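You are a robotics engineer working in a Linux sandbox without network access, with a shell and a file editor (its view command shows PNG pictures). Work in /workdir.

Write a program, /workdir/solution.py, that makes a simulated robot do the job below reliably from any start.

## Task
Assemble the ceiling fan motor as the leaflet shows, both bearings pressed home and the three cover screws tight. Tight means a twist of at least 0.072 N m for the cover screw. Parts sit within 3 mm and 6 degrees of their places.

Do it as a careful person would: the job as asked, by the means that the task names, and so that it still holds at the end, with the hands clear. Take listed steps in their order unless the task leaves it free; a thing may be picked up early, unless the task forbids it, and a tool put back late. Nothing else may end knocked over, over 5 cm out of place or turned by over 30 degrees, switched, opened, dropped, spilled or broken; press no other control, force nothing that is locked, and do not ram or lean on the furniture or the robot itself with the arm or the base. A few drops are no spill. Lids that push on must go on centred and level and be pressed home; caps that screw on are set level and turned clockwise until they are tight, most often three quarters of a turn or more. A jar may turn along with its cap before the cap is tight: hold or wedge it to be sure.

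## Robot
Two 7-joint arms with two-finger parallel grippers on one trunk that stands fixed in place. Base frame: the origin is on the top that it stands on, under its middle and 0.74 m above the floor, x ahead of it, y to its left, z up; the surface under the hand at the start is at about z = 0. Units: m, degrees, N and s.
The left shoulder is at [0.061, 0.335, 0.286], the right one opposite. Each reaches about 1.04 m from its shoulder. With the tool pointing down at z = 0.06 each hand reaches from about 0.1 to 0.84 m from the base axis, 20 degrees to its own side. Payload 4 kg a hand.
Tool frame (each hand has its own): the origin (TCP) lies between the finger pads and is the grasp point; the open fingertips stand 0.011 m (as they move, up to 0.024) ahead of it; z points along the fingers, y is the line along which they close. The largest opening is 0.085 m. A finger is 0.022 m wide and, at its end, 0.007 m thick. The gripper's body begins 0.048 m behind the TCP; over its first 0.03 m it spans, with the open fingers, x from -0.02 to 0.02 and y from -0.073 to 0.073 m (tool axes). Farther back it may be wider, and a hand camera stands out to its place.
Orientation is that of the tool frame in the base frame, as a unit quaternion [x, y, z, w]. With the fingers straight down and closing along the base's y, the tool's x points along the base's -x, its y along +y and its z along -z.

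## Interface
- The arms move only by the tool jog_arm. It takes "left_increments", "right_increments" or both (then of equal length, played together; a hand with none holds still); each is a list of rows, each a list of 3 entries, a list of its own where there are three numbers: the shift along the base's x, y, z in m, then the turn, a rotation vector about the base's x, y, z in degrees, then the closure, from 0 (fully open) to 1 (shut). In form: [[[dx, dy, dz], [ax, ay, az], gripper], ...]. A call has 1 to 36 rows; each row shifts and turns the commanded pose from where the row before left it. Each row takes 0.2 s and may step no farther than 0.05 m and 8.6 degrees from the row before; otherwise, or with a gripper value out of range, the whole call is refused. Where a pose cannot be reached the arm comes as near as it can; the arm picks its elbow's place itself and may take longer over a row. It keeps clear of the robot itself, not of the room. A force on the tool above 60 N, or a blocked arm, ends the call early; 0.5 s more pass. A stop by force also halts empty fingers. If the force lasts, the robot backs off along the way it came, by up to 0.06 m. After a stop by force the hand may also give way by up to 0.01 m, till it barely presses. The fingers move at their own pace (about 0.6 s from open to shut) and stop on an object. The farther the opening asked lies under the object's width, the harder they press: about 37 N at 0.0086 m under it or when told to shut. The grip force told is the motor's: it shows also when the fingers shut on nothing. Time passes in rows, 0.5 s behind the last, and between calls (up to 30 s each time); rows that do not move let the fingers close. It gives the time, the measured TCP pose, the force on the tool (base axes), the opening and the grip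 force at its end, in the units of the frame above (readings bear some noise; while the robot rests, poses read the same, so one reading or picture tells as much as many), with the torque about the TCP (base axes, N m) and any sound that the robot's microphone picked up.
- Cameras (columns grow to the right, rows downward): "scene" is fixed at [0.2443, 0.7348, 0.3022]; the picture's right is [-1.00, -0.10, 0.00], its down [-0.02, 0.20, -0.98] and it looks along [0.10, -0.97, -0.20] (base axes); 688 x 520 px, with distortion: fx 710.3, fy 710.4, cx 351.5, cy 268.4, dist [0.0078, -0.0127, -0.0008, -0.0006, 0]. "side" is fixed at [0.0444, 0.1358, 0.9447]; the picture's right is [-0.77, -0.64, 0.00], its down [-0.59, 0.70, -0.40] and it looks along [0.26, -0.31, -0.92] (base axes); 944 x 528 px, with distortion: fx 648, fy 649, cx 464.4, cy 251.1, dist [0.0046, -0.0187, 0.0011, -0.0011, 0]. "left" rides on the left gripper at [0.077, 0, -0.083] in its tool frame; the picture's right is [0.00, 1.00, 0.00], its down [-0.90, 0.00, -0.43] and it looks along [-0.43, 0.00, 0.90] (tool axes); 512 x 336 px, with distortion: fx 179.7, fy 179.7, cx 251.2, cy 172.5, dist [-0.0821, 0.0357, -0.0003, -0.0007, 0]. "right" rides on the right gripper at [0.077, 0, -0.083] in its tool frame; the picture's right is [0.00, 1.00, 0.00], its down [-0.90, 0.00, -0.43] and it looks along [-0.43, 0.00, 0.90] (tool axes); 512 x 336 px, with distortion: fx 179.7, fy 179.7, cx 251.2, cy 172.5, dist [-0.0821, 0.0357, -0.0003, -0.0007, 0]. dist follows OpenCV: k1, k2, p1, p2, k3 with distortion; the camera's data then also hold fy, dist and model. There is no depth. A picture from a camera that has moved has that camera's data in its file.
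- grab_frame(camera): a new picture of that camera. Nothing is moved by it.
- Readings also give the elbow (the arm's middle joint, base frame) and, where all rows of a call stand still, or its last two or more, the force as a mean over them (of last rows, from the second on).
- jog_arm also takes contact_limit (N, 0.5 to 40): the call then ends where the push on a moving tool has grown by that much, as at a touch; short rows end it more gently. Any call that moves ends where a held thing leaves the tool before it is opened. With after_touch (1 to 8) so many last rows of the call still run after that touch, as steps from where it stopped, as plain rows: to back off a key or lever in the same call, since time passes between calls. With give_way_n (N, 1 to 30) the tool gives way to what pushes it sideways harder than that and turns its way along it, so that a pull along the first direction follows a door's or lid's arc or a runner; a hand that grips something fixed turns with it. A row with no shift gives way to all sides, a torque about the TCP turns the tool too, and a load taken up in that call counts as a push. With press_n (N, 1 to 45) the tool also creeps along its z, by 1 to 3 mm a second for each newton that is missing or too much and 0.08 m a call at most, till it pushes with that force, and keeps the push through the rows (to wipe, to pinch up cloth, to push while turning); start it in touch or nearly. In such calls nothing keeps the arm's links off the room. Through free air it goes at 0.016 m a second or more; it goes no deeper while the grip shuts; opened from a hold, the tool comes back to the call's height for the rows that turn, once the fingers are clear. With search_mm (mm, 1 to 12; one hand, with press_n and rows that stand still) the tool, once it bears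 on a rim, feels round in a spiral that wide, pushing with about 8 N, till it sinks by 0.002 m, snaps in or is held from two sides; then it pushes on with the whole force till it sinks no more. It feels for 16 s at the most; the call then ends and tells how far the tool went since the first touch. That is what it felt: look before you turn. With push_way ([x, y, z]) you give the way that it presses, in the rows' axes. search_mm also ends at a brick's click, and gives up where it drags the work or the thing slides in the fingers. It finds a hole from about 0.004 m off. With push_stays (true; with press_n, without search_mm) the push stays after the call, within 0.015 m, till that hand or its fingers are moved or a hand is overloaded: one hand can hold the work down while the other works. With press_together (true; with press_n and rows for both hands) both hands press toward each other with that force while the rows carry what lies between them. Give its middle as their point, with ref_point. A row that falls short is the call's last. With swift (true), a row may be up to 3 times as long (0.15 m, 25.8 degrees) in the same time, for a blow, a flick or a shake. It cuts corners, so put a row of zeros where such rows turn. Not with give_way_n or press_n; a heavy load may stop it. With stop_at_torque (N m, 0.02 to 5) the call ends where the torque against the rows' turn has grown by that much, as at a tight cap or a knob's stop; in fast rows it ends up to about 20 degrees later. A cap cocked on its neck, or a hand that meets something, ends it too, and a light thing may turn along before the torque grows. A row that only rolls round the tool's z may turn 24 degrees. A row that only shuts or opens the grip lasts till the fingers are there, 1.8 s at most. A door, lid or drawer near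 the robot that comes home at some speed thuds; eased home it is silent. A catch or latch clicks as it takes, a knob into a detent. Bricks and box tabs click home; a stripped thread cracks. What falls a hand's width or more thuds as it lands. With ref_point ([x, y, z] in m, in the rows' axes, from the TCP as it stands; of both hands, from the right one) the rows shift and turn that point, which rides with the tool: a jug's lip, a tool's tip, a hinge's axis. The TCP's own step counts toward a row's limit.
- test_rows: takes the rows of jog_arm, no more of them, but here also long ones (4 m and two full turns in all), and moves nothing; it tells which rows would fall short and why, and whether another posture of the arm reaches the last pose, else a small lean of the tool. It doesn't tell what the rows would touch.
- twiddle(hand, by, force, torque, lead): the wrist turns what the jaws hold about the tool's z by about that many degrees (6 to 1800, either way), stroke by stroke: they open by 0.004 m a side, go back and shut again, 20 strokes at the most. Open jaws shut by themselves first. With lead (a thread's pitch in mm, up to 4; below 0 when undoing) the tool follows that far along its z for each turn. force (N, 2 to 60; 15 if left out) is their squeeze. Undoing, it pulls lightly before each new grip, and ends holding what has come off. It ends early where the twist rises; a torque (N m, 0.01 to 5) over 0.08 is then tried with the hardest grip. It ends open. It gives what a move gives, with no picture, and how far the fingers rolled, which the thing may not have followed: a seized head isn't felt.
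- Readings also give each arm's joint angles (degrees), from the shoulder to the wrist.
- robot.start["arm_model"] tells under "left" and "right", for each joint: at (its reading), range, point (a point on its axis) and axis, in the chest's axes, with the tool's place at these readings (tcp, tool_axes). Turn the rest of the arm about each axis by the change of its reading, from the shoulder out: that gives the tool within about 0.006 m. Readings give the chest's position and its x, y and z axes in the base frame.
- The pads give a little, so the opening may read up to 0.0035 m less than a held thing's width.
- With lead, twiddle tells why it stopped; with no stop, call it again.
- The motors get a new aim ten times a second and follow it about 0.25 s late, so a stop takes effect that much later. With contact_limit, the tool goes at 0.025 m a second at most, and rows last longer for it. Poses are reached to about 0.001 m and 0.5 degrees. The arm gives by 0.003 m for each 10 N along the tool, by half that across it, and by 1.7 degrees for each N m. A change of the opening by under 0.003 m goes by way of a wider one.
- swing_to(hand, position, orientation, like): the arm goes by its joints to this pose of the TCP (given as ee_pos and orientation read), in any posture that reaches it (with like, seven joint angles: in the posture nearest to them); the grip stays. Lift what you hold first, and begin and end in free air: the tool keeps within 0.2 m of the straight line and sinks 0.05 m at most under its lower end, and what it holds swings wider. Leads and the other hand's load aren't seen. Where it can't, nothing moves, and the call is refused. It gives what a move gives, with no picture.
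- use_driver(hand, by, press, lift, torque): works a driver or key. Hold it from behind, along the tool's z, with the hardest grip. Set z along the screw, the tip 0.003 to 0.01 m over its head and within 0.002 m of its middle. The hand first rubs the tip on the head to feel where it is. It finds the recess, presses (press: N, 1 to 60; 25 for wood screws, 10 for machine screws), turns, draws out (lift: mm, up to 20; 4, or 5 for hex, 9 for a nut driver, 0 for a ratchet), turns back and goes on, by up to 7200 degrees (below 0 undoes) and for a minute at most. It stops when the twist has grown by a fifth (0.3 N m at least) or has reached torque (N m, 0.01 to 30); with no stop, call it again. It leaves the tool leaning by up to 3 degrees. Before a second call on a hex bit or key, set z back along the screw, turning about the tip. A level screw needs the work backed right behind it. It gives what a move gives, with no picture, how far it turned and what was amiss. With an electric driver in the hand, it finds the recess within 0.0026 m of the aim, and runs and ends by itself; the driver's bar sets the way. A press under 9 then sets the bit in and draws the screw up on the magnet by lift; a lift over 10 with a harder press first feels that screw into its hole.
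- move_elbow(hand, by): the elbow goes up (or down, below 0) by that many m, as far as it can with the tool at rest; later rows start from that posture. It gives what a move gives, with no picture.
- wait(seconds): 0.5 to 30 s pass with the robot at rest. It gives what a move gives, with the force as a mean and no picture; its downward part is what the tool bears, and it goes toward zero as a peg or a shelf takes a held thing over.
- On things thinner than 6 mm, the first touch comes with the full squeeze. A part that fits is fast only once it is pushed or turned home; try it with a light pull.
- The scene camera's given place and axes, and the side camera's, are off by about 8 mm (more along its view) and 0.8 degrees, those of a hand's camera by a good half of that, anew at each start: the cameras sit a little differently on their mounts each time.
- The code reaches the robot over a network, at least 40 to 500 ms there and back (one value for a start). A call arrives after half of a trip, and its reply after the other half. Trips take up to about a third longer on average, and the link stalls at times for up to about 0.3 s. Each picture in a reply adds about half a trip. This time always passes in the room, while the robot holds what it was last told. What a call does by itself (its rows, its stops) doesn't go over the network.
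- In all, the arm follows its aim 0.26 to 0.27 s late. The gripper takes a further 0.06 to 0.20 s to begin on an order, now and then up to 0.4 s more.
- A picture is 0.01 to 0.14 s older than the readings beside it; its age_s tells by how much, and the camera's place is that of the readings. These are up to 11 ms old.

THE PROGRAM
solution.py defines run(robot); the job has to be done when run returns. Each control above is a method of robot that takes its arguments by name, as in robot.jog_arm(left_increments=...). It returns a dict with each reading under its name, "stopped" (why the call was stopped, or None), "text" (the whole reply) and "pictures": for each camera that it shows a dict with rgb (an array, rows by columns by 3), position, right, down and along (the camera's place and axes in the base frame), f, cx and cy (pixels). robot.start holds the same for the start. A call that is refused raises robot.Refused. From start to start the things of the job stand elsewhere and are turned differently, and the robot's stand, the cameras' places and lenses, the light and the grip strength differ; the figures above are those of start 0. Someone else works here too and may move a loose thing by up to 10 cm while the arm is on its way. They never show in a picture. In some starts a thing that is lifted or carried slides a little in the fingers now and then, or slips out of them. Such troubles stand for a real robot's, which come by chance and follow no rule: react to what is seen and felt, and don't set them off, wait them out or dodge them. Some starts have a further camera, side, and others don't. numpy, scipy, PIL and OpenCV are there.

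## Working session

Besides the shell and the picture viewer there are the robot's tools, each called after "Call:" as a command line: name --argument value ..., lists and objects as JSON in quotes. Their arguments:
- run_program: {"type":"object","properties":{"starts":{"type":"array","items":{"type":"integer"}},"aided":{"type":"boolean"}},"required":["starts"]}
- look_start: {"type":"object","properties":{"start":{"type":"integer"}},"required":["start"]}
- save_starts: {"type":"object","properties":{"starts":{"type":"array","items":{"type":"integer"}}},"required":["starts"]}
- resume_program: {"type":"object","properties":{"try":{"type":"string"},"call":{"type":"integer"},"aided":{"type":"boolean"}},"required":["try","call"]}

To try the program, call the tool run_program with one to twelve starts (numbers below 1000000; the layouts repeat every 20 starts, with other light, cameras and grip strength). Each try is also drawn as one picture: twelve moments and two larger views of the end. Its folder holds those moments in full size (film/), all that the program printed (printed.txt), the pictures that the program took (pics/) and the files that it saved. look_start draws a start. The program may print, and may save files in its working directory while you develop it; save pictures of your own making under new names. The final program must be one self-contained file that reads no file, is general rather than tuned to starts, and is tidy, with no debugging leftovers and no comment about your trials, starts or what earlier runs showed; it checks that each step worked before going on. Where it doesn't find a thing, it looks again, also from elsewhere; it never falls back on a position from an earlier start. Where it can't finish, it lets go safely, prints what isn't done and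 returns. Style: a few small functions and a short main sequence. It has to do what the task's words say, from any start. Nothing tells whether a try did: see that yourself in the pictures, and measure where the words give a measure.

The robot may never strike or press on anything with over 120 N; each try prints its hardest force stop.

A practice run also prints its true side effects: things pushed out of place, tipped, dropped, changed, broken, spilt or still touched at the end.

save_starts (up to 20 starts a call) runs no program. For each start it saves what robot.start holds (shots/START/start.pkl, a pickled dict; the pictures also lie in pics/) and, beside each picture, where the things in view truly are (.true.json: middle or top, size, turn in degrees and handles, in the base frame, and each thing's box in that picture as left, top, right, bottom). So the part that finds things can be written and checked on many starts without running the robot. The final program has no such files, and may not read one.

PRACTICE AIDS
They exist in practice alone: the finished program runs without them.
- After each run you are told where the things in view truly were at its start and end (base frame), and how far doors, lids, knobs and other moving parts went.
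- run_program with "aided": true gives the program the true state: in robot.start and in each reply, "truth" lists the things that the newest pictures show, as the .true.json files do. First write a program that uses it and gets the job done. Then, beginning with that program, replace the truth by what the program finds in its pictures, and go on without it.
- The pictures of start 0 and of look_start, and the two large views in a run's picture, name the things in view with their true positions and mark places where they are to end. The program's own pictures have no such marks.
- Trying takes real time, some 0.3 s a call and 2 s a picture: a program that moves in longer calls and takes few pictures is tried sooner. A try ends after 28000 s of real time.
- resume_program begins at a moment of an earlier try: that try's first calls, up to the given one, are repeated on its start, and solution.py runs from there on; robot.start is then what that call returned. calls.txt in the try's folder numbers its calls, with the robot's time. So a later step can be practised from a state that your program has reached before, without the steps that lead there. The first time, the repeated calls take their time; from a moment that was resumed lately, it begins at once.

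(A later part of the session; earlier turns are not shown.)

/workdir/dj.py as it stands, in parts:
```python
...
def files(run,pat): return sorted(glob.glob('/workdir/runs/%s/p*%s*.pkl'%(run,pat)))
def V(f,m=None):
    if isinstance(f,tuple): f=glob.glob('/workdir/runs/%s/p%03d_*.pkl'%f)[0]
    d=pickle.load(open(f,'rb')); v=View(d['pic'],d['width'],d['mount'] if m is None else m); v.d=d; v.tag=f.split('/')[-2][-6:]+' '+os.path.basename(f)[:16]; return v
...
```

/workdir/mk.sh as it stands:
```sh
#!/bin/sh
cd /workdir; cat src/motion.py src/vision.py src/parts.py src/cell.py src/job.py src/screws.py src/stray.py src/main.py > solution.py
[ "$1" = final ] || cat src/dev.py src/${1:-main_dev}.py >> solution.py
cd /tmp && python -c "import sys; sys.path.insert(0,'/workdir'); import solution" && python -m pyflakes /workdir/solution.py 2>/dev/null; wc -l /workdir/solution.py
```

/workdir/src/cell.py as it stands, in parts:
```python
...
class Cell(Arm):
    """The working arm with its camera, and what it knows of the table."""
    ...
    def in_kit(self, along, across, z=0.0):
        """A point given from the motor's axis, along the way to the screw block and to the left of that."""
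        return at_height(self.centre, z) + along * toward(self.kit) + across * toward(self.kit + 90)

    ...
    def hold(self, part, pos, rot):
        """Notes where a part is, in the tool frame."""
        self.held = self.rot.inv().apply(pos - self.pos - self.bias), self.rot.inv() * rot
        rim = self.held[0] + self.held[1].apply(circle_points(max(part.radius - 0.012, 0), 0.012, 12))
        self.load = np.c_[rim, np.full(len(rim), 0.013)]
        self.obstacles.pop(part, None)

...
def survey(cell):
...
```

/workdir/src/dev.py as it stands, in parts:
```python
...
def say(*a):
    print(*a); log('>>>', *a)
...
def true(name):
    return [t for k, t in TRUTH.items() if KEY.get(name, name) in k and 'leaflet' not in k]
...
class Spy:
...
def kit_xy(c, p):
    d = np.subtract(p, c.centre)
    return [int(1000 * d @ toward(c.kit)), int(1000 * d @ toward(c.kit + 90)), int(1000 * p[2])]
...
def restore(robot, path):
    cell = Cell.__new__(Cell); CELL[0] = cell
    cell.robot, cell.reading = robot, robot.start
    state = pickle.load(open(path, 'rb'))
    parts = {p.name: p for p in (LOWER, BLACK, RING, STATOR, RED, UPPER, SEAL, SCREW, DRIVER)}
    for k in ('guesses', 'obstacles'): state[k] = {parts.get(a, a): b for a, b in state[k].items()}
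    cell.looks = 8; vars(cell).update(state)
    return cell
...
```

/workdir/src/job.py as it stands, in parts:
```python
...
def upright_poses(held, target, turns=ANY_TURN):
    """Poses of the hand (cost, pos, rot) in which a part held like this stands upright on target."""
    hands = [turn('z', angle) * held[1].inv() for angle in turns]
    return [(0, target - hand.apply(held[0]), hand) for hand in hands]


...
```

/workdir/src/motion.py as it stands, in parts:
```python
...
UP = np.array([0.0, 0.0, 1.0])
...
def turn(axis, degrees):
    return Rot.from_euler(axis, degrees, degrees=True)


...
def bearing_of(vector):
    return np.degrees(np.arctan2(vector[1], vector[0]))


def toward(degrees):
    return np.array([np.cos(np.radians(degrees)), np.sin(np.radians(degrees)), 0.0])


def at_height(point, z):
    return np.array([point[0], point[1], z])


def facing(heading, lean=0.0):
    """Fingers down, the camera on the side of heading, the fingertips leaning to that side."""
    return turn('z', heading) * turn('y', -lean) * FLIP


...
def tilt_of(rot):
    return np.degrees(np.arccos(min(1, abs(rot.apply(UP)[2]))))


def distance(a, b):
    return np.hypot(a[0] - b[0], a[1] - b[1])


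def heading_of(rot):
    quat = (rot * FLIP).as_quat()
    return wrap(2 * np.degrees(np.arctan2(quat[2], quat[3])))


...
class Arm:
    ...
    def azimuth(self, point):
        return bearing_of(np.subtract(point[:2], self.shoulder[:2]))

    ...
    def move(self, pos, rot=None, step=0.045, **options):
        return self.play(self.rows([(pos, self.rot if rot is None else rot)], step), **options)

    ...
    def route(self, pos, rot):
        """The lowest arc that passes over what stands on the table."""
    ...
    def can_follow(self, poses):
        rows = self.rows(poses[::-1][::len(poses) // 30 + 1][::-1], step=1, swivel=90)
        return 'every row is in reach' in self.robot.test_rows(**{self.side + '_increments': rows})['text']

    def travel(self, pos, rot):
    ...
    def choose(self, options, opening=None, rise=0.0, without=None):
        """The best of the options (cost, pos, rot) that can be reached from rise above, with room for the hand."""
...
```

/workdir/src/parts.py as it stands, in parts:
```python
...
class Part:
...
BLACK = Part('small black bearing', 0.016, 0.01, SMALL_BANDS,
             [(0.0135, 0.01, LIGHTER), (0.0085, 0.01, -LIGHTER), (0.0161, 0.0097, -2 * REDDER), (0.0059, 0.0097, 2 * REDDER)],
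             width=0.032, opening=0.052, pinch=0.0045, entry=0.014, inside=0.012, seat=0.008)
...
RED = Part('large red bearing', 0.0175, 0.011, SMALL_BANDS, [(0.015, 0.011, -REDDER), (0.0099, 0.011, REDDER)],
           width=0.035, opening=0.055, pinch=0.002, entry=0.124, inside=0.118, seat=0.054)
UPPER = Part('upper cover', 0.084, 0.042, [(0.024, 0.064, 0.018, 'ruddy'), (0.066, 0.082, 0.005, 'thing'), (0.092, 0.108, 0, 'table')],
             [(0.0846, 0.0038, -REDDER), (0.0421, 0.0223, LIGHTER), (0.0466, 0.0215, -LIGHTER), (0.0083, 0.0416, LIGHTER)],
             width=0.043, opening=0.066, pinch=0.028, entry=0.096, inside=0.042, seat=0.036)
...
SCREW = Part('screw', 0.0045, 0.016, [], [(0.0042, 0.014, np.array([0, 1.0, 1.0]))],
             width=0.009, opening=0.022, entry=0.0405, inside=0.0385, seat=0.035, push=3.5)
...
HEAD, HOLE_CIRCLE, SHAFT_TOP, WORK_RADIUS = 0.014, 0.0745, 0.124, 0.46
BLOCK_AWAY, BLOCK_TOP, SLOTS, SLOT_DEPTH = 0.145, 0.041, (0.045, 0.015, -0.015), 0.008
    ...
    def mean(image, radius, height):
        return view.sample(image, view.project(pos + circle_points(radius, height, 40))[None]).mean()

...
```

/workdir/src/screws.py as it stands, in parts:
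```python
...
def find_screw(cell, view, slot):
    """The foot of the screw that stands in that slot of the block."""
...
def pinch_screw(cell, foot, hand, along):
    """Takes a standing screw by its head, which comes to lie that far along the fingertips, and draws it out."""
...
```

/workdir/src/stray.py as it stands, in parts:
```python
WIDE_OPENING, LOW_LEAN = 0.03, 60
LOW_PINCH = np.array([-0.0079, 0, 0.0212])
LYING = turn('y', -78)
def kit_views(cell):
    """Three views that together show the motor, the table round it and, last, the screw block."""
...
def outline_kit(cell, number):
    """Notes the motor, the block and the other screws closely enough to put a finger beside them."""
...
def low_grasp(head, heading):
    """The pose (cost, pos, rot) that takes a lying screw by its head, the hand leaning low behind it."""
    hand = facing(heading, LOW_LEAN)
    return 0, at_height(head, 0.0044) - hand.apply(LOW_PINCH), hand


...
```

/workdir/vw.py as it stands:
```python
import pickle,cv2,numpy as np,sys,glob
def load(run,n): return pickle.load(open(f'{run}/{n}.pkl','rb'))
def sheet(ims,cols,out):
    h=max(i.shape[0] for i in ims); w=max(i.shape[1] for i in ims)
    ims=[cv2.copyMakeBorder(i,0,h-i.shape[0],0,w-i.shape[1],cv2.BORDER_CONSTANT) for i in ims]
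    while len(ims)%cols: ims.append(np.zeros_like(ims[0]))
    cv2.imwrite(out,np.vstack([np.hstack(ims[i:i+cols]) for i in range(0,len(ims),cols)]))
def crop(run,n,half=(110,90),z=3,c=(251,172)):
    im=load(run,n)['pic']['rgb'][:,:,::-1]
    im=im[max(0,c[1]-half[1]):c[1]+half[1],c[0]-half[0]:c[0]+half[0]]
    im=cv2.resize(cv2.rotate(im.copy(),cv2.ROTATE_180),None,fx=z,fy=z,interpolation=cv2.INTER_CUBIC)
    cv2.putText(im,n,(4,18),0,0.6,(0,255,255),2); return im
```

```bash
cd /workdir && ls runs/027_start0/state*; cat > src/main_x.py <<'EOF'


def run(robot):
    robot = Spy(robot)
    import glob
    cell = restore(robot, glob.glob('/workdir/runs/027_start0/state*.pk')[0])
    cell.opening = 0
    J = lambda: say(cell.pos, round(heading_of(cell.rot)), round(tilt_of(cell.rot)), cell.reading['right_joint angles'], cell.reading['right_elbow'], cell.width)
    J()
    say(robot.start['arm_model']['right']['range'] if 'arm_model' in robot.start else '')
    outline_kit(cell, 0)
    slot = cell.in_kit(BLOCK_AWAY, SLOTS[0], 0.033)
    lying = turn('z', 0) * LYING
    cell.hold(SCREW, cell.foot + cell.rot.apply(LOW_PINCH) - lying.apply(UP) * HEAD, lying)
    def test():
        _, pos, rot = upright_poses(cell.held, slot, [cell.kit + 90])[0]
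        poses = cell.route(pos + UP * 0.045, rot) + [(pos, rot)]
        rows = cell.rows(poses[::-1][::len(poses) // 30 + 1][::-1], step=1, swivel=90)
        say(robot.test_rows(right_increments=rows)['text'][:700])
    test()
    cell.move(at_height(cell.pos, 0.38)); J(); test()
    for like in ([0, 10, 0, 90, 0, 80, 0], None):
        try:
            cell.reading = cell.robot.swing_to(hand=cell.side, position=(at_height(cell.shoulder, 0.36) + 0.4 * toward(0)).tolist(), orientation=facing(0).as_quat().tolist(), **({'like': like} if like else {}))
            J(); test(); break
        except robot.Refused as e: say('refused', e)
EOF
./mk.sh main_x
```

```text
runs/027_start0/state14.pk
1515 /workdir/solution.py
```

Call:
resume_program --try "027_start0" --call 184

```text
start 0: the program ran to its end; ended at 297 s after 5 calls; force stops 0; side effects: none; picture: runs/028_start0/film.png
truly, at the start (base frame, m): rotor ring middle [0.251, -0.306, 0.009], turned 102.0 degrees; wound stator middle [0.43, -0.264, 0.061], turned -81.0 degrees; upper motor cover middle [0.415, 0.145, 0.021], turned -70.0 degrees; grey dust seal middle [0.231, -0.133, 0.005], turned 180.0 degrees; small black bearing middle [0.201, 0.006, 0.005], turned 68.0 degrees; large red bearing middle [0.187, 0.086, 0.006], turned 75.0 degrees; cover screw middle [0.505, -0.035, 0.041], turned -90.0 degrees; cover screw middle [0.505, -0.065, 0.041], turned -90.0 degrees; cover screw middle [0.505, -0.095, 0.041], turned -90.0 degrees; yellow screwdriver middle [0.505, -0.128, 0.083], turned -90.0 degrees; stator block middle [0.43, -0.264, 0.008], turned -81.0 degrees; ceiling fan motor leaflet middle [0.637, -0.08, 0.133], turned -90.0 degrees; lower motor cover middle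 [0.36, -0.08, 0.018], turned -90.0 degrees; yellow sleeve middle [0.32, 0.31, 0.03], turned -90.0 degrees; black sleeve middle [0.32, 0.35, 0.03], turned -90.0 degrees; shielded bearing middle [0.44, 0.4, 0.005], turned -90.0 degrees
truly, at the end (base frame, m): rotor ring middle [0.251, -0.306, 0.009], turned 102.0 degrees; wound stator middle [0.43, -0.264, 0.061], turned -81.0 degrees; upper motor cover middle [0.36, -0.079, 0.057], turned -90.0 degrees; grey dust seal middle [0.231, -0.133, 0.005], turned 180.0 degrees; small black bearing middle [0.201, 0.006, 0.005], turned 68.0 degrees; large red bearing middle [0.187, 0.086, 0.006], turned 75.0 degrees; cover screw middle [0.297, -0.004, 0.008], turned 16.0 degrees; cover screw middle [0.505, -0.065, 0.041], turned -90.0 degrees; cover screw middle [0.505, -0.095, 0.041], turned -90.0 degrees; yellow screwdriver middle [0.505, -0.128, 0.083], turned -90.0 degrees; stator block middle [0.43, -0.264, 0.008], turned -81.0 degrees; ceiling fan motor leaflet middle [0.637, -0.08, 0.133], turned -90.0 degrees; large stator middle [0.36, 0.57, 0.061], turned -90.0 degrees; lower motor cover middle [0.36, -0.08, 0.018], turned -90.0 degrees
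[0.3899 0.1086 0.0514] 0 60 [100.8, 61.3, 28.4, 106.8, -105.6, -36.7, 23.1] [-0.0054, 0.034, 0.485] 0.0001
[[-175.0, 175.0], [-126.0, 126.0], [-175.0, 175.0], [2.0, 145.0], [-175.0, 175.0], [-117.0, 117.0], [-175.0, 175.0]]
every row is in reach
[0.3915 0.1065 0.3804] 0 60 [99.2, 23.1, 25.0, 94.6, -122.9, -62.4, 75.1] [0.0377, -0.1633, 0.6713] 0.0001
right hand would fall short: row 15, 16 (row 15: joint 6, 7 at its end (1 is at the shoulder); short by 0.018 m and 7.0 degrees; another posture of the arm reaches the last pose)
[ 0.4563 -0.3341  0.3596] 0 0 [3.6, 11.1, 5.8, 84.3, -1.4, 84.4, 2.3] [0.1407, -0.3292, 0.6997] 0.0001
every row is in reach
```

```bash
cd /workdir && for s in 5 12 26 35; do echo "== $s"; grep -h "swing\|elbow" runs/027_start$s/calls.txt | awk '{printf "%s:%s ", $2, substr($4,1,5)}'; echo; grep "grab w.*tilt [56][90] " runs/027_start$s/log.txt | awk '{printf "%s ", $1}'; echo; done; cat > src/main_x.py <<'EOF'


def run(robot):
    robot = Spy(robot)
    cell = Cell(robot)
    survey(cell)
    cell.holes = cell.kit + 180
    outline_kit(cell, 0)
    J = lambda tag: say(tag, cell.pos, round(heading_of(cell.rot)), round(tilt_of(cell.rot)), cell.reading['right_joint angles'], cell.width)
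    foot = find_screw(cell, kit_views(cell)[-1], SLOTS[0])
    hand = facing(cell.kit + 90, -4)
    cell.move(foot - hand.apply([0, 0, 0.165]), hand)
    pinch_screw(cell, foot, hand, 0.001)
    spot = at_height(cell.centre, 0) + 0.19 * toward(bearing_of(cell.guesses[UPPER] - cell.centre))
    cell.obstacles.pop(UPPER)
    _, low = cell.choose([low_grasp(spot + UP * 0.1, cell.azimuth(spot) + swivel) for swivel in (-62, 62)], WIDE_OPENING, 0.03)
    cell.obstacles['u'] = [[*spot[:2], 0.12, 0.05]]
    cell.travel(spot + UP * 0.12, low); J('low')
    home = (at_height(cell.shoulder, 0.36) + 0.4 * toward(0))
    for up in (0.2, 0.3, 0.38):
        cell.move(at_height(cell.pos, up)); J('up')
        for pos, rot in ((home, facing(0)), (home, facing(0, -18)), (home, facing(0, 30)), (home, facing(0, 60))):
            try:
                cell.reading = cell.robot.swing_to(hand=cell.side, position=pos.tolist(), orientation=rot.as_quat().tolist(), like=[0, 10, 0, 90, 0, 80, 0])
                J('swung'); return
            except robot.Refused as e: say('refused', str(e)[:300])
EOF
./mk.sh main_x
```

```text
== 5
15.3:swing 347.1:swing 364.9:swing 433.6:swing 511.4:swing 761.5:swing 845.8:swing 1072.9:swing 1115.0:swing 
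500.7 835.1 1104.7 
== 12
15.2:swing 290.1:swing 363.8:swing 546.1:swing 589.0:swing 631.5:swing 
354.3 
== 26
15.6:swing 316.1:swing 393.0:move_ 423.7:swing 493.7:swing 522.4:move_ 552.2:swing 617.7:swing 655.8:swing 924.3:swing 995.8:move_ 1026.0:swing 1073.6:swing 1137.1:swing 1217.3:swing 1358.1:swing 
387.5 517.6 645.1 991.1 1206.6 
== 35
14.5:swing 255.3:swing 295.9:swing 327.9:swing 534.8:swing 561.8:move_ 592.3:swing 645.2:swing 702.6:move_ 733.3:swing 787.0:swing 818.4:swing 927.7:swing 
319.1 558.4 699.3 809.5 
1515 /workdir/solution.py
```

Call:
run_program --starts '[0,7]' --aided true

```text
start 0: the program ran to its end; ended at 136 s after 94 calls; force stops 0; side effects: fm screw is still touched; picture: runs/029_start0/film.png
truly, at the start (base frame, m): rotor ring middle [0.251, -0.306, 0.009], turned 102.0 degrees; wound stator middle [0.43, -0.264, 0.061], turned -81.0 degrees; upper motor cover middle [0.415, 0.145, 0.021], turned -70.0 degrees; grey dust seal middle [0.231, -0.133, 0.005], turned 180.0 degrees; small black bearing middle [0.201, 0.006, 0.005], turned 68.0 degrees; large red bearing middle [0.187, 0.086, 0.006], turned 75.0 degrees; cover screw middle [0.505, -0.035, 0.041], turned -90.0 degrees; cover screw middle [0.505, -0.065, 0.041], turned -90.0 degrees; cover screw middle [0.505, -0.095, 0.041], turned -90.0 degrees; yellow screwdriver middle [0.505, -0.128, 0.083], turned -90.0 degrees; stator block middle [0.43, -0.264, 0.008], turned -81.0 degrees; ceiling fan motor leaflet middle [0.637, -0.08, 0.133], turned -90.0 degrees; lower motor cover middle [0.36, -0.08, 0.018], turned -90.0 degrees; yellow sleeve middle [0.32, 0.31, 0.03], turned -90.0 degrees; black sleeve middle [0.32, 0.35, 0.03], turned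 -90.0 degrees; shielded bearing middle [0.44, 0.4, 0.005], turned -90.0 degrees
truly, at the end (base frame, m): rotor ring middle [0.251, -0.306, 0.009], turned 102.0 degrees; wound stator middle [0.43, -0.264, 0.061], turned -81.0 degrees; upper motor cover middle [0.415, 0.145, 0.021], turned -70.0 degrees; grey dust seal middle [0.231, -0.133, 0.005], turned 180.0 degrees; small black bearing middle [0.201, 0.006, 0.005], turned 68.0 degrees; large red bearing middle [0.187, 0.086, 0.006], turned 75.0 degrees; cover screw middle [0.428, 0.101, 0.369], turned 166.0 degrees; cover screw middle [0.505, -0.065, 0.041], turned -90.0 degrees; cover screw middle [0.505, -0.095, 0.041], turned -90.0 degrees; yellow screwdriver middle [0.505, -0.128, 0.083], turned -90.0 degrees; lower motor cover middle [0.36, -0.08, 0.018], turned -90.0 degrees; yellow sleeve middle [0.32, 0.31, 0.03], turned -90.0 degrees; large stator middle [0.36, 0.57, 0.061], turned -90.0 degrees; ceiling fan motor leaflet middle [0.637, -0.08, 0.133], turned -90.0 degrees; black sleeve middle [0.32, 0.35, 0.03], turned -90.0 degrees
low [0.4034 0.1057 0.1181] -10 60 [97.2, 54.4, 26.6, 98.5, -123.2, -48.3, 42.9] 0.0085
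up [0.4043 0.1067 0.1999] -11 60 [97.2, 45.0, 26.7, 97.1, -125.5, -54.3, 52.8] 0.0085
refused it found no way there; nothing moved
refused it found no way there; nothing moved
refused it found no way there; nothing moved
refused it found no way there; nothing moved
up [0.4024 0.106  0.3013] -11 60 [97.3, 35.0, 26.4, 92.0, -127.8, -63.3, 65.5] 0.0085
refused it found no way there; nothing moved
refused it found no way there; nothing moved
refused it found no way there; nothing moved
refused it found no way there; nothing moved
up [0.4025 0.1051 0.3819] -11 60 [96.1, 29.1, 24.5, 84.8, -128.5, -71.4, 75.4] 0.0085
refused it found no way there; nothing moved
refused it found no way there; nothing moved
refused it found no way there; nothing moved
refused it found no way there; nothing moved

start 7: the program ran to its end; ended at 149 s after 98 calls; force stops 0; side effects: fm screw is still touched; picture: runs/029_start7/film.png
truly, at the start (base frame, m): rotor ring middle [0.172, -0.599, 0.009], turned -20.0 degrees; wound stator middle [0.437, -0.606, 0.061], turned -104.0 degrees; upper motor cover middle [0.363, -0.123, 0.021], turned -84.0 degrees; grey dust seal middle [0.178, -0.37, 0.005], turned -19.0 degrees; small black bearing middle [0.191, -0.255, 0.005], turned 157.0 degrees; large red bearing middle [0.181, -0.124, 0.006], turned 11.0 degrees; cover screw middle [0.505, -0.335, 0.041], turned -90.0 degrees; cover screw middle [0.505, -0.365, 0.041], turned -90.0 degrees; cover screw middle [0.505, -0.395, 0.041], turned -90.0 degrees; yellow screwdriver middle [0.505, -0.428, 0.083], turned -90.0 degrees; stator block middle [0.437, -0.606, 0.008], turned -104.0 degrees; lower motor cover middle [0.36, -0.38, 0.018], turned -90.0 degrees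; ceiling fan motor leaflet middle [0.637, -0.38, 0.133], turned -90.0 degrees; yellow sleeve middle [0.32, 0.01, 0.03], turned -90.0 degrees; black sleeve middle [0.32, 0.05, 0.03], turned -90.0 degrees; red sleeve middle [0.32, 0.09, 0.03], turned -90.0 degrees
truly, at the end (base frame, m): rotor ring middle [0.172, -0.599, 0.009], turned -20.0 degrees; wound stator middle [0.437, -0.606, 0.061], turned -104.0 degrees; upper motor cover middle [0.363, -0.123, 0.021], turned -84.0 degrees; grey dust seal middle [0.178, -0.37, 0.005], turned -19.0 degrees; small black bearing middle [0.191, -0.255, 0.005], turned 157.0 degrees; large red bearing middle [0.181, -0.124, 0.006], turned 11.0 degrees; cover screw middle [0.383, -0.204, 0.368], turned 142.0 degrees; cover screw middle [0.505, -0.365, 0.041], turned -90.0 degrees; cover screw middle [0.505, -0.395, 0.041], turned -90.0 degrees; yellow screwdriver middle [0.505, -0.428, 0.083], turned -90.0 degrees; yellow sleeve middle [0.32, 0.01, 0.03], turned -90.0 degrees; lower motor cover middle [0.36, -0.38, 0.018], turned -90.0 degrees; black sleeve middle [0.32, 0.05, 0.03], turned -90.0 degrees; ceiling fan motor leaflet middle [0.637, -0.38, 0.133], turned -90.0 degrees; red sleeve middle [0.32, 0.09, 0.03], turned -90.0 degrees
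low [ 0.3635 -0.1892  0.1196] -36 60 [55.5, 47.6, -24.5, 131.4, -107.9, -78.0, -2.0] 0.0087
up [ 0.363  -0.1907  0.2016] -36 60 [51.8, 33.1, -29.0, 130.2, -114.9, -81.9, 13.1] 0.0087
refused it found no way there; nothing moved
refused it found no way there; nothing moved
refused it found no way there; nothing moved
refused it found no way there; nothing moved
up [ 0.3638 -0.1927  0.2985] -36 60 [47.6, 17.6, -31.3, 124.1, -121.0, -87.2, 33.5] 0.0087
refused it found no way there; nothing moved
refused it found no way there; nothing moved
refused it found no way there; nothing moved
refused it found no way there; nothing moved
up [ 0.3636 -0.1893  0.381 ] -36 60 [45.1, 8.5, -31.7, 114.9, -123.7, -93.2, 50.1] 0.0087
refused it found no way there; nothing moved
refused it found no way there; nothing moved
refused it found no way there; nothing moved
refused it found no way there; nothing moved
```

```bash
cd /workdir && python - <<'EOF'
from dj import *
import json
out={}
for d in sorted(glob.glob('/workdir/shots/*')):
    T={}
    for f in glob.glob(d+'/**/*.true.json',recursive=True):
        j=json.load(open(f)); j=j if isinstance(j,list) else j.get('things',j)
        for t in j: T[t['name']]=t
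    low=[t for k,t in T.items() if 'lower' in k]
    if not low: continue
    c=np.array(low[0]['centre']); kit=low[0]['yaw']+90
    for k,t in T.items():
        p=np.array(t['centre'])-c; out.setdefault(k,[]).append((int(1000*p@toward(kit)),int(1000*p@toward(kit+90))))
    out.setdefault('C',set()).add((tuple(np.round(c[:2],2)),round(kit)))
print(out.pop('C'))
for k,v in out.items():
    a=np.array(v); print(k,len(a),a.min(0),a.max(0), sorted(set(v)) if 'seal' in k else '')
EOF
```

```text
{((np.float64(0.36), np.float64(-0.38)), 0), ((np.float64(0.36), np.float64(-0.13)), 0), ((np.float64(0.52), np.float64(-0.3)), 45), ((np.float64(0.36), np.float64(-0.08)), 0)}
rotor ring 20 [-246 -274] [ -68 -137] 
wound stator 20 [  14 -307] [ 111 -156] 
upper motor cover 20 [-73 193] [ 71 261] 
grey dust seal 20 [-258 -166] [138 123] [(-258, -166), (-247, 33), (-241, -31), (-226, -18), (-220, -53), (-211, -51), (-209, -1), (-182, 9), (-152, 11), (-150, 1), (-143, 104), (-128, -53), (-124, -84), (-124, -63), (-74, -118), (-66, 123), (-59, -155), (75, -130), (105, -145), (138, -104)]
small black bearing 20 [-235 -125] [ 74 330] 
large red bearing 20 [-258  -74] [-97 303] 
cover screw 18 [144 -15] [145 -14] 
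yellow screwdriver 19 [145 -48] [145 -47] 
stator block 15 [  70 -252] [ 114 -152] 
ceiling fan motor leaflet 18 [273 -11] [278  12] 
lower motor cover 20 [0 0] [0 0] 
yellow sleeve 19 [-39 390] [-39 390] 
black sleeve 18 [-39 429] [-39 430] 
shielded bearing 7 [ 79 480] [ 80 480] 
red sleeve 14 [-39 469] [-39 470] 
sleeve rack 6 [-39 449] [-39 450] 
blue sleeve 2 [-40 509] [-40 509] 
```

```bash
cd /workdir && python - <<'EOF'
import glob,json
for d in sorted(glob.glob('/workdir/shots/*'),key=lambda d:int(d.split('/')[-1])):
    T={}
    for f in glob.glob(d+'/**/*.true.json',recursive=True):
        j=json.load(open(f)); j=j if isinstance(j,list) else j.get('things',j)
        for t in j: T[t['name']]=t
    print(d.split('/')[-1],[t['centre'][:2] for k,t in T.items() if 'lower' in k],end='; ')
EOF
cat > src/main_x.py <<'EOF'


def run(robot):
    robot = Spy(robot)
    cell = Cell(robot)
    survey(cell)
    cell.holes = cell.kit + 180
    outline_kit(cell, 0)
    J = lambda tag: print(tag, np.round(cell.pos, 2), round(heading_of(cell.rot)), round(tilt_of(cell.rot)), np.round(cell.reading['right_joint angles']).astype(int), cell.width)
    foot = find_screw(cell, kit_views(cell)[-1], SLOTS[0])
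    hand = facing(cell.kit + 90, -4)
    cell.move(foot - hand.apply([0, 0, 0.165]), hand)
    pinch_screw(cell, foot, hand, 0.001)
    upper = cell.obstacles.pop(UPPER)
    for p in (BLACK, RED): cell.obstacles.pop(p, None)
    spots = [cell.in_kit(along, across) for along in (0.03, 0.1, 0.17) for across in (0.2, 0.25, 0.3)]
    pos, low = cell.choose([(100 * abs(distance(s, cell.shoulder) - 0.58), *low_grasp(s, cell.azimuth(s))[1:]) for s in spots], WIDE_OPENING, 0.03)
    spot = at_height(pos + low.apply(LOW_PINCH), 0); print(kit_xy(cell, spot), distance(spot, cell.shoulder))
    az = cell.azimuth(spot)
    for sw in (0, 15, -15):
        try:
            cell.travel(spot + UP * 0.12, facing(az)); J('above')
            cell.travel(spot + UP * 0.09, facing(az + sw, 60)); J('low %d' % sw)
            _, p, r = upright_poses((LOW_PINCH + [0.014, 0, 0], facing(0, 60).inv() * LYING), foot, [cell.kit + 90])[0]
            print('direct', cell.can_follow(cell.route(p + UP * 0.045, r) + [(p, r)]))
            cell.travel(spot + UP * 0.12, facing(az)); J('back')
            print('via', cell.can_follow(cell.route(p + UP * 0.045, r) + [(p, r)]))
        except Trouble as e: J(str(e))
EOF
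./mk.sh main_x
```

```text
0 [[0.36, -0.08]]; 1 [[0.36, -0.08]]; 2 [[0.36, -0.38]]; 3 [[0.523, -0.297]]; 4 [[0.36, -0.08]]; 5 [[0.36, -0.08]]; 6 [[0.523, -0.297]]; 7 [[0.36, -0.38]]; 8 [[0.36, -0.38]]; 9 [[0.523, -0.297]]; 10 [[0.36, -0.08]]; 11 [[0.36, -0.08]]; 12 [[0.36, -0.08]]; 13 [[0.36, -0.08]]; 14 [[0.523, -0.297]]; 15 [[0.36, -0.08]]; 16 [[0.36, -0.08]]; 17 [[0.523, -0.297]]; 18 [[0.36, -0.13]]; 19 [[0.36, -0.08]]; 1517 /workdir/solution.py
```

Call:
run_program --starts '[0,7,3]'

```text
start 0: the program ran to its end; ended at 158 s after 97 calls; force stops 0; side effects: fm screw is still touched; picture: runs/030_start0/film.png
truly, at the start (base frame, m): rotor ring middle [0.251, -0.306, 0.009], turned 102.0 degrees; wound stator middle [0.43, -0.264, 0.061], turned -81.0 degrees; upper motor cover middle [0.415, 0.145, 0.021], turned -70.0 degrees; grey dust seal middle [0.231, -0.133, 0.005], turned 180.0 degrees; small black bearing middle [0.201, 0.006, 0.005], turned 68.0 degrees; large red bearing middle [0.187, 0.086, 0.006], turned 75.0 degrees; cover screw middle [0.505, -0.035, 0.041], turned -90.0 degrees; cover screw middle [0.505, -0.065, 0.041], turned -90.0 degrees; cover screw middle [0.505, -0.095, 0.041], turned -90.0 degrees; yellow screwdriver middle [0.505, -0.128, 0.083], turned -90.0 degrees; stator block middle [0.43, -0.264, 0.008], turned -81.0 degrees; ceiling fan motor leaflet middle [0.637, -0.08, 0.133], turned -90.0 degrees; lower motor cover middle [0.36, -0.08, 0.018], turned -90.0 degrees; yellow sleeve middle [0.32, 0.31, 0.03], turned -90.0 degrees; black sleeve middle [0.32, 0.35, 0.03], turned -90.0 degrees; shielded bearing middle [0.44, 0.4, 0.005], turned -90.0 degrees
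truly, at the end (base frame, m): rotor ring middle [0.251, -0.306, 0.009], turned 102.0 degrees; wound stator middle [0.43, -0.264, 0.061], turned -81.0 degrees; upper motor cover middle [0.415, 0.145, 0.021], turned -70.0 degrees; grey dust seal middle [0.231, -0.133, 0.005], turned 180.0 degrees; small black bearing middle [0.201, 0.006, 0.005], turned 68.0 degrees; large red bearing middle [0.187, 0.086, 0.006], turned 75.0 degrees; cover screw middle [0.386, 0.173, 0.09], turned -124.0 degrees; cover screw middle [0.505, -0.065, 0.041], turned -90.0 degrees; cover screw middle [0.505, -0.095, 0.041], turned -90.0 degrees; yellow sleeve middle [0.32, 0.31, 0.03], turned -90.0 degrees; black sleeve middle [0.32, 0.35, 0.03], turned -90.0 degrees; sleeve rack middle [0.32, 0.37, 0.014], turned -90.0 degrees; red sleeve middle [0.32, 0.39, 0.03], turned -90.0 degrees; shielded bearing middle [0.44, 0.4, 0.005], turned -90.0 degrees; lower motor cover middle [0.36, -0.08, 0.018], turned -90.0 degrees; blue sleeve middle [0.32, 0.43, 0.03], turned -90.0 degrees
[29, 250, 0] 0.6025752029016335
above [0.39 0.17 0.12] 57 0 [ 46  51 -24  67  20  66 -13] 0.0088
low 0 [0.39 0.17 0.09] 57 60 [ 72  51  21 129   8 -59 -19] 0.0088
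direct True
back [0.39 0.17 0.12] 57 0 [ 51  49 -11  67   9  65  -6] 0.0088
via True
above [0.39 0.17 0.12] 57 0 [ 51  49 -12  67  10  65  -6] 0.0088
low 15 [0.39 0.17 0.09] 72 60 [ 31  52 -20 126  20 -50  15] 0.0088
direct True
back [0.39 0.17 0.12] 57 0 [55 48 -4 68  3 64 -2] 0.0088
via True
above [0.38 0.17 0.12] 57 0 [55 48 -4 67  3 65 -2] 0.0088
low -15 [0.39 0.17 0.09] 42 60 [ 89  53  29 127 -15 -48 -25] 0.0088
direct True
back [0.38 0.17 0.12] 57 0 [54 49 -5 67  4 64 -3] 0.0088
via True

start 7: the program ran to its end; ended at 170 s after 94 calls; force stops 0; side effects: fm screw is still touched; picture: runs/030_start7/film.png
truly, at the start (base frame, m): rotor ring middle [0.172, -0.599, 0.009], turned -20.0 degrees; wound stator middle [0.437, -0.606, 0.061], turned -104.0 degrees; upper motor cover middle [0.363, -0.123, 0.021], turned -84.0 degrees; grey dust seal middle [0.178, -0.37, 0.005], turned -19.0 degrees; small black bearing middle [0.191, -0.255, 0.005], turned 157.0 degrees; large red bearing middle [0.181, -0.124, 0.006], turned 11.0 degrees; cover screw middle [0.505, -0.335, 0.041], turned -90.0 degrees; cover screw middle [0.505, -0.365, 0.041], turned -90.0 degrees; cover screw middle [0.505, -0.395, 0.041], turned -90.0 degrees; yellow screwdriver middle [0.505, -0.428, 0.083], turned -90.0 degrees; stator block middle [0.437, -0.606, 0.008], turned -104.0 degrees; lower motor cover middle [0.36, -0.38, 0.018], turned -90.0 degrees; ceiling fan motor leaflet middle [0.637, -0.38, 0.133], turned -90.0 degrees; yellow sleeve middle [0.32, 0.01, 0.03], turned -90.0 degrees; black sleeve middle [0.32, 0.05, 0.03], turned -90.0 degrees; red sleeve middle [0.32, 0.09, 0.03], turned -90.0 degrees
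truly, at the end (base frame, m): rotor ring middle [0.172, -0.599, 0.009], turned -20.0 degrees; wound stator middle [0.437, -0.606, 0.061], turned -104.0 degrees; upper motor cover middle [0.363, -0.123, 0.021], turned -84.0 degrees; grey dust seal middle [0.178, -0.37, 0.005], turned -19.0 degrees; small black bearing middle [0.191, -0.255, 0.005], turned 157.0 degrees; large red bearing middle [0.181, -0.124, 0.006], turned 11.0 degrees; cover screw middle [0.527, -0.077, 0.092], turned -152.0 degrees; cover screw middle [0.505, -0.365, 0.041], turned -90.0 degrees; cover screw middle [0.505, -0.395, 0.041], turned -90.0 degrees; shielded bearing middle [0.44, 0.1, 0.005], turned -90.0 degrees; yellow sleeve middle [0.32, 0.01, 0.03], turned -90.0 degrees; black sleeve middle [0.32, 0.05, 0.03], turned -90.0 degrees; sleeve rack middle [0.32, 0.07, 0.014], turned -90.0 degrees; red sleeve middle [0.32, 0.09, 0.03], turned -90.0 degrees; blue sleeve middle [0.32, 0.13, 0.03], turned -90.0 degrees; ceiling fan motor leaflet middle [0.637, -0.38, 0.133], turned -90.0 degrees
[170, 300, 0] 0.5333608009680391
above [ 0.52 -0.08  0.12] 29 0 [26 40 -4 85  3 55 -2] 0.0088
low 0 [ 0.52 -0.08  0.09] 29 60 [ 30  51   3 141   2 -72  -2] 0.0088
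direct True
back [ 0.53 -0.08  0.12] 29 0 [26 40 -4 84  3 56 -2] 0.0088
via True
above [ 0.53 -0.08  0.12] 29 0 [26 40 -4 85  3 55 -2] 0.0088
low 15 [ 0.52 -0.08  0.09] 44 60 [ -5  54 -26 137  18 -58  26] 0.0088
direct True
back [ 0.53 -0.08  0.12] 29 0 [31 40  5 85 -4 55  4] 0.0088
via True
above [ 0.52 -0.08  0.12] 29 0 [31 40  5 84 -4 56  4] 0.0088
low -15 [ 0.52 -0.08  0.09] 14 60 [ 60  52  24 139 -17 -60 -24] 0.0088
direct True
back [ 0.53 -0.08  0.12] 29 0 [25 40 -6 84  5 55 -4] 0.0088
via True

start 3: the program crashed; ended at 137 s after 83 calls; force stops 0; side effects: fm screw is still touched; picture: runs/030_start3/film.png
truly, at the start (base frame, m): rotor ring middle [0.57, -0.62, 0.009], turned 57.0 degrees; wound stator middle [0.703, -0.347, 0.056], turned -118.0 degrees; upper motor cover middle [0.375, -0.161, 0.021], turned 57.0 degrees; grey dust seal middle [0.591, -0.449, 0.005], turned -77.0 degrees; small black bearing middle [0.345, -0.43, 0.005], turned 101.0 degrees; large red bearing middle [0.439, -0.487, 0.006], turned -173.0 degrees; cover screw middle [0.594, -0.162, 0.041], turned -45.0 degrees; cover screw middle [0.615, -0.184, 0.041], turned -45.0 degrees; cover screw middle [0.636, -0.205, 0.041], turned -45.0 degrees; lower motor cover middle [0.523, -0.297, 0.018], turned -45.0 degrees; ceiling fan motor leaflet middle [0.708, -0.094, 0.133], turned -45.0 degrees; yellow screwdriver middle [0.66, -0.228, 0.083], turned -45.0 degrees; yellow sleeve middle [0.219, -0.049, 0.03], turned -45.0 degrees; black sleeve middle [0.191, -0.021, 0.03], turned -45.0 degrees; shielded bearing middle [0.24, 0.099, 0.005], turned -45.0 degrees; red sleeve middle [0.163, 0.007, 0.03], turned -45.0 degrees
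truly, at the end (base frame, m): rotor ring middle [0.57, -0.62, 0.009], turned 57.0 degrees; wound stator middle [0.703, -0.347, 0.056], turned -118.0 degrees; upper motor cover middle [0.375, -0.161, 0.021], turned 57.0 degrees; grey dust seal middle [0.591, -0.449, 0.005], turned -77.0 degrees; small black bearing middle [0.345, -0.43, 0.005], turned 101.0 degrees; large red bearing middle [0.439, -0.487, 0.006], turned -173.0 degrees; cover screw middle [0.615, -0.184, 0.041], turned -45.0 degrees; cover screw middle [0.636, -0.205, 0.041], turned -45.0 degrees; yellow screwdriver middle [0.66, -0.228, 0.083], turned -45.0 degrees; ceiling fan motor leaflet middle [0.708, -0.094, 0.133], turned -45.0 degrees; lower motor cover middle [0.523, -0.297, 0.018], turned -45.0 degrees; stator block middle [0.752, -0.395, 0.008], turned -39.0 degrees; stator leaflet middle [0.257, 0.356, 0.133], turned -45.0 degrees; yellow sleeve middle [0.219, -0.049, 0.03], turned -45.0 degrees; black sleeve middle [0.191, -0.021, 0.03], turned -45.0 degrees; shielded bearing middle [0.24, 0.099, 0.005], turned -45.0 degrees
Traceback (most recent call last):
  File "solution.py", line 1502, in run
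    pinch_screw(cell, foot, hand, 0.001)
    ~~~~~~~~~~~^^^^^^^^^^^^^^^^^^^^^^^^^
  File "solution.py", line 1400, in spy
    try: r = f(*a, **k)
             ~^^^^^^^^^
  File "solution.py", line 1022, in pinch_screw
    close_on(cell, SCREW, goal, hand, back)
    ~~~~~~~~^^^^^^^^^^^^^^^^^^^^^^^^^^^^^^^
  File "solution.py", line 1400, in spy
    try: r = f(*a, **k)
             ~^^^^^^^^^
  File "solution.py", line 808, in close_on
    raise Trouble(f'the fingers missed the {part.name}')
<run_path>.Trouble: the fingers missed the screw
```

```bash
cd /workdir && tail -12 runs/030_start3/log.txt | cut -c1-220; grep -B8 -m1 "missed the screw" runs/027_start3/log.txt | cut -c1-220; grep -h "calibrate err" runs/027_start3/log.txt runs/026_start2/log.txt; grep -h "close_on screw" runs/02[367]*/log.txt | awk '{print $(NF-2)}' | sort | uniq -c
```

```text
 109.2 #62 p016_note_small_part_survey_run
 109.2 fit_circles ['measure'] shift [-1.5 -3.7  0. ] tilt 0.0 q 0.12
 114.0 #65 p017_kit_views_run
 121.1 #68 p018_kit_views_run
 124.5 #71 p019_kit_views_run
 124.5 spot_near ['find_screw'] 0.205 [-1.5  1. ]
 124.5 fit_circles ['find_screw'] shift [-0.1 -0.2  0. ] tilt 0.0 q 1.00
 124.5 find_screw [ 0.5938 -0.1627  0.033 ] 
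 132.2 aim miss [-1.   0.5 -0.7]
 134.3 aim miss [-0.2 -0.   0.3]
 136.6 close_on TROUBLE the fingers missed the screw w 0.0001
 136.6 pinch_screw TROUBLE the fingers missed the screw w 0.0001
 180.6 #115 p025_kit_views_drop_one_run
 187.5 #118 p026_kit_views_drop_one_run
 191.0 #121 p027_kit_views_drop_one_run
 191.0 spot_near ['find_screw'] 0.204 [-2.2 -0.5]
 191.0 fit_circles ['find_screw'] shift [-0.2 -0.1  0. ] tilt 0.0 q 1.00
 191.0 find_screw [ 0.5938 -0.1627  0.033 ] err [-0.2 -0.7  0. ] tilt 0.0/0
 199.0 aim miss [-0.8 -0.3 -0.2]
 203.6 aim miss [ 0.6  0.2 -0.1]
 206.2 close_on TROUBLE the fingers missed the screw w 0.0002
  71.3 calibrate err [ 0.2 -0.   0. ] tilt 0.0/0 mount [  1.1   1.5 -16.2] [-0.08  0.6   0.39]
  76.5 calibrate err [-0.6 -0.1  0. ] tilt 0.0/0 mount [  1.7   0.2 -14.2] [-0.01 -0.66  0.25]
      3 0.0082
      1 0.0083
      2 0.0084
      2 0.0085
      8 0.0086
     17 0.0087
     18 0.0088
     16 0.0089
      7 0.0090
     11 0.0091
      2 0.0092
      4 0.0093
      2 0.0094
      1 0.0095
      3 0.0251
      4 0.0252
      2 0.0254
      1 0.0257
      1 0.0258
      1 0.0259
      5 0.0260
      5 0.0261
      3 0.0262
      1 0.0263
      1 0.0264
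```

```bash
cd /workdir && cat > t36.py <<'EOF'
from dj import *
for d in sorted(glob.glob('/workdir/runs/027_*'))+['/workdir/runs/026_start2']:
    r=os.path.basename(d); B=[];Tl=[]
    for f in files(r,'')[:30]:
        v=V(f); b=v.tool_pos-v.d['pos']; B.append(b); Tl.append(v.tool_rot.inv().apply(b))
    B=1000*np.array(B); Tl=1000*np.array(Tl)
    print(r,'base',np.round(B.mean(0),1),np.round(B.std(0),1),'tool',np.round(Tl.mean(0),1),np.round(Tl.std(0),1),'mount',np.round(1000*v.d['mount'][:3],1))
EOF
python t36.py; grep -h "grab w.*tilt \(59\|60\) " runs/027_*/log.txt | wc -l; for s in 0 2 3 5 7 8 12 14 26 35; do echo $s $(grep -h "grab w.*tilt \(59\|60\) " runs/027_start$s/log.txt | sed 's/.*array//; s/  */ /g' | cut -c1-22); done
```

```text
027_start0 base [-0.2  0.5 -0.1] [0.2 0.2 0.2] tool [ 0.1 -0.2  0.1] [0.4 0.3 0.2] mount [-0.   1.3 16.7]
027_start1 base [ 0.  -0.5 -0.1] [0.1 0.2 0.3] tool [-0.3  0.2  0.1] [0.3 0.2 0.3] mount [-0.4  1.  -1. ]
027_start12 base [ 0.4  0.1 -0.1] [0.1 0.2 0.2] tool [0.1 0.1 0.1] [0.3 0.4 0.2] mount [ 1.8  0.8 -5.4]
027_start14 base [-0.6 -0.3 -0.1] [0.2 0.1 0.2] tool [-0.4  0.   0. ] [0.4 0.5 0.2] mount [-0.7 -1.3 -6.1]
027_start2 base [-1.  -0.6 -2.2] [0.7 0.8 0.2] tool [-1.4  0.2  2.2] [0.3 0.4 0.2] mount [  2.1  -0.2 -14.4]
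027_start26 base [ 0.2  0.4 -0.1] [0.2 0.1 0.2] tool [ 0.1 -0.1  0.1] [0.3 0.4 0.2] mount [-0.2 -3.1 10. ]
027_start3 base [-1.  -0.8 -4. ] [1.2 1.1 0.2] tool [-2.1  0.3  3.9] [0.4 0.4 0.2] mount [  1.1   1.5 -16.2]
027_start31 base [-0.3 -0.7 -0.1] [0.2 0.1 0.2] tool [-0.4  0.1  0.1] [0.5 0.4 0.2] mount [-1.2  2.1 -4.2]
027_start35 base [-0.5 -0.3 -0.1] [0.2 0.2 0.2] tool [-0.4 -0.1  0.1] [0.3 0.4 0.2] mount [ 3.5 -1.5 -2. ]
027_start5 base [ 0.6 -0.  -0.1] [0.1 0.2 0.2] tool [0.1 0.2 0.1] [0.4 0.5 0.2] mount [ 4.6 -2.  -6.7]
027_start7 base [ 0.   0.6 -0.1] [0.2 0.2 0.2] tool [ 0.1 -0.3  0.1] [0.5 0.3 0.2] mount [2.3 0.5 2. ]
027_start8 base [-0.7 -0.6 -0. ] [0.1 0.2 0.2] tool [-0.5  0.2  0. ] [0.5 0.5 0.2] mount [2.  4.5 0.7]
026_start2 base [-1.  -0.6 -2.2] [0.6 0.7 0.3] tool [-1.4  0.2  2.3] [0.3 0.3 0.2] mount [  1.7   0.2 -14.2]
22
0 ([-5.6, 0.8, 26.2]), 8 ([-5.7, 0.4, 26.4]), 7
2 ([-4.1, -1.1, 24.6]), ([-4.1, -2. , 25.6]), ([-3.7, -1.1, 26. ]),
3 ([-1.7, -0.7, 25.5]),
5 ([-6.7, -0.2, 25.9]), ([-5.3, -0.3, 27. ]), ([-5.9, 0.1, 25.4]), 7
7 ([-5.1, 0.2, 26.9]), 8
8 ([-6.2, -1.1, 25.6]),
12 ([-6.3, 0.3, 26.8]), 7
14 ([-4.9, -0.6, 25.8]),
26 ([-5.5, 0.3, 27. ]), 7 ([-5. , 0.4, 26.8]), 7 ([-5.5, 0.4, 27. ]), 7 ([-5.2, 1. , 27.2]), 7 ([-4.9, 0.6, 27.9]), 8
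35 ([-4.5, 0.1, 27.1]), 8 ([-5.2, 0.3, 27.6]), 8 ([-5.8, -1. , 27.3]), ([-5.6, -1. , 27. ]),
```

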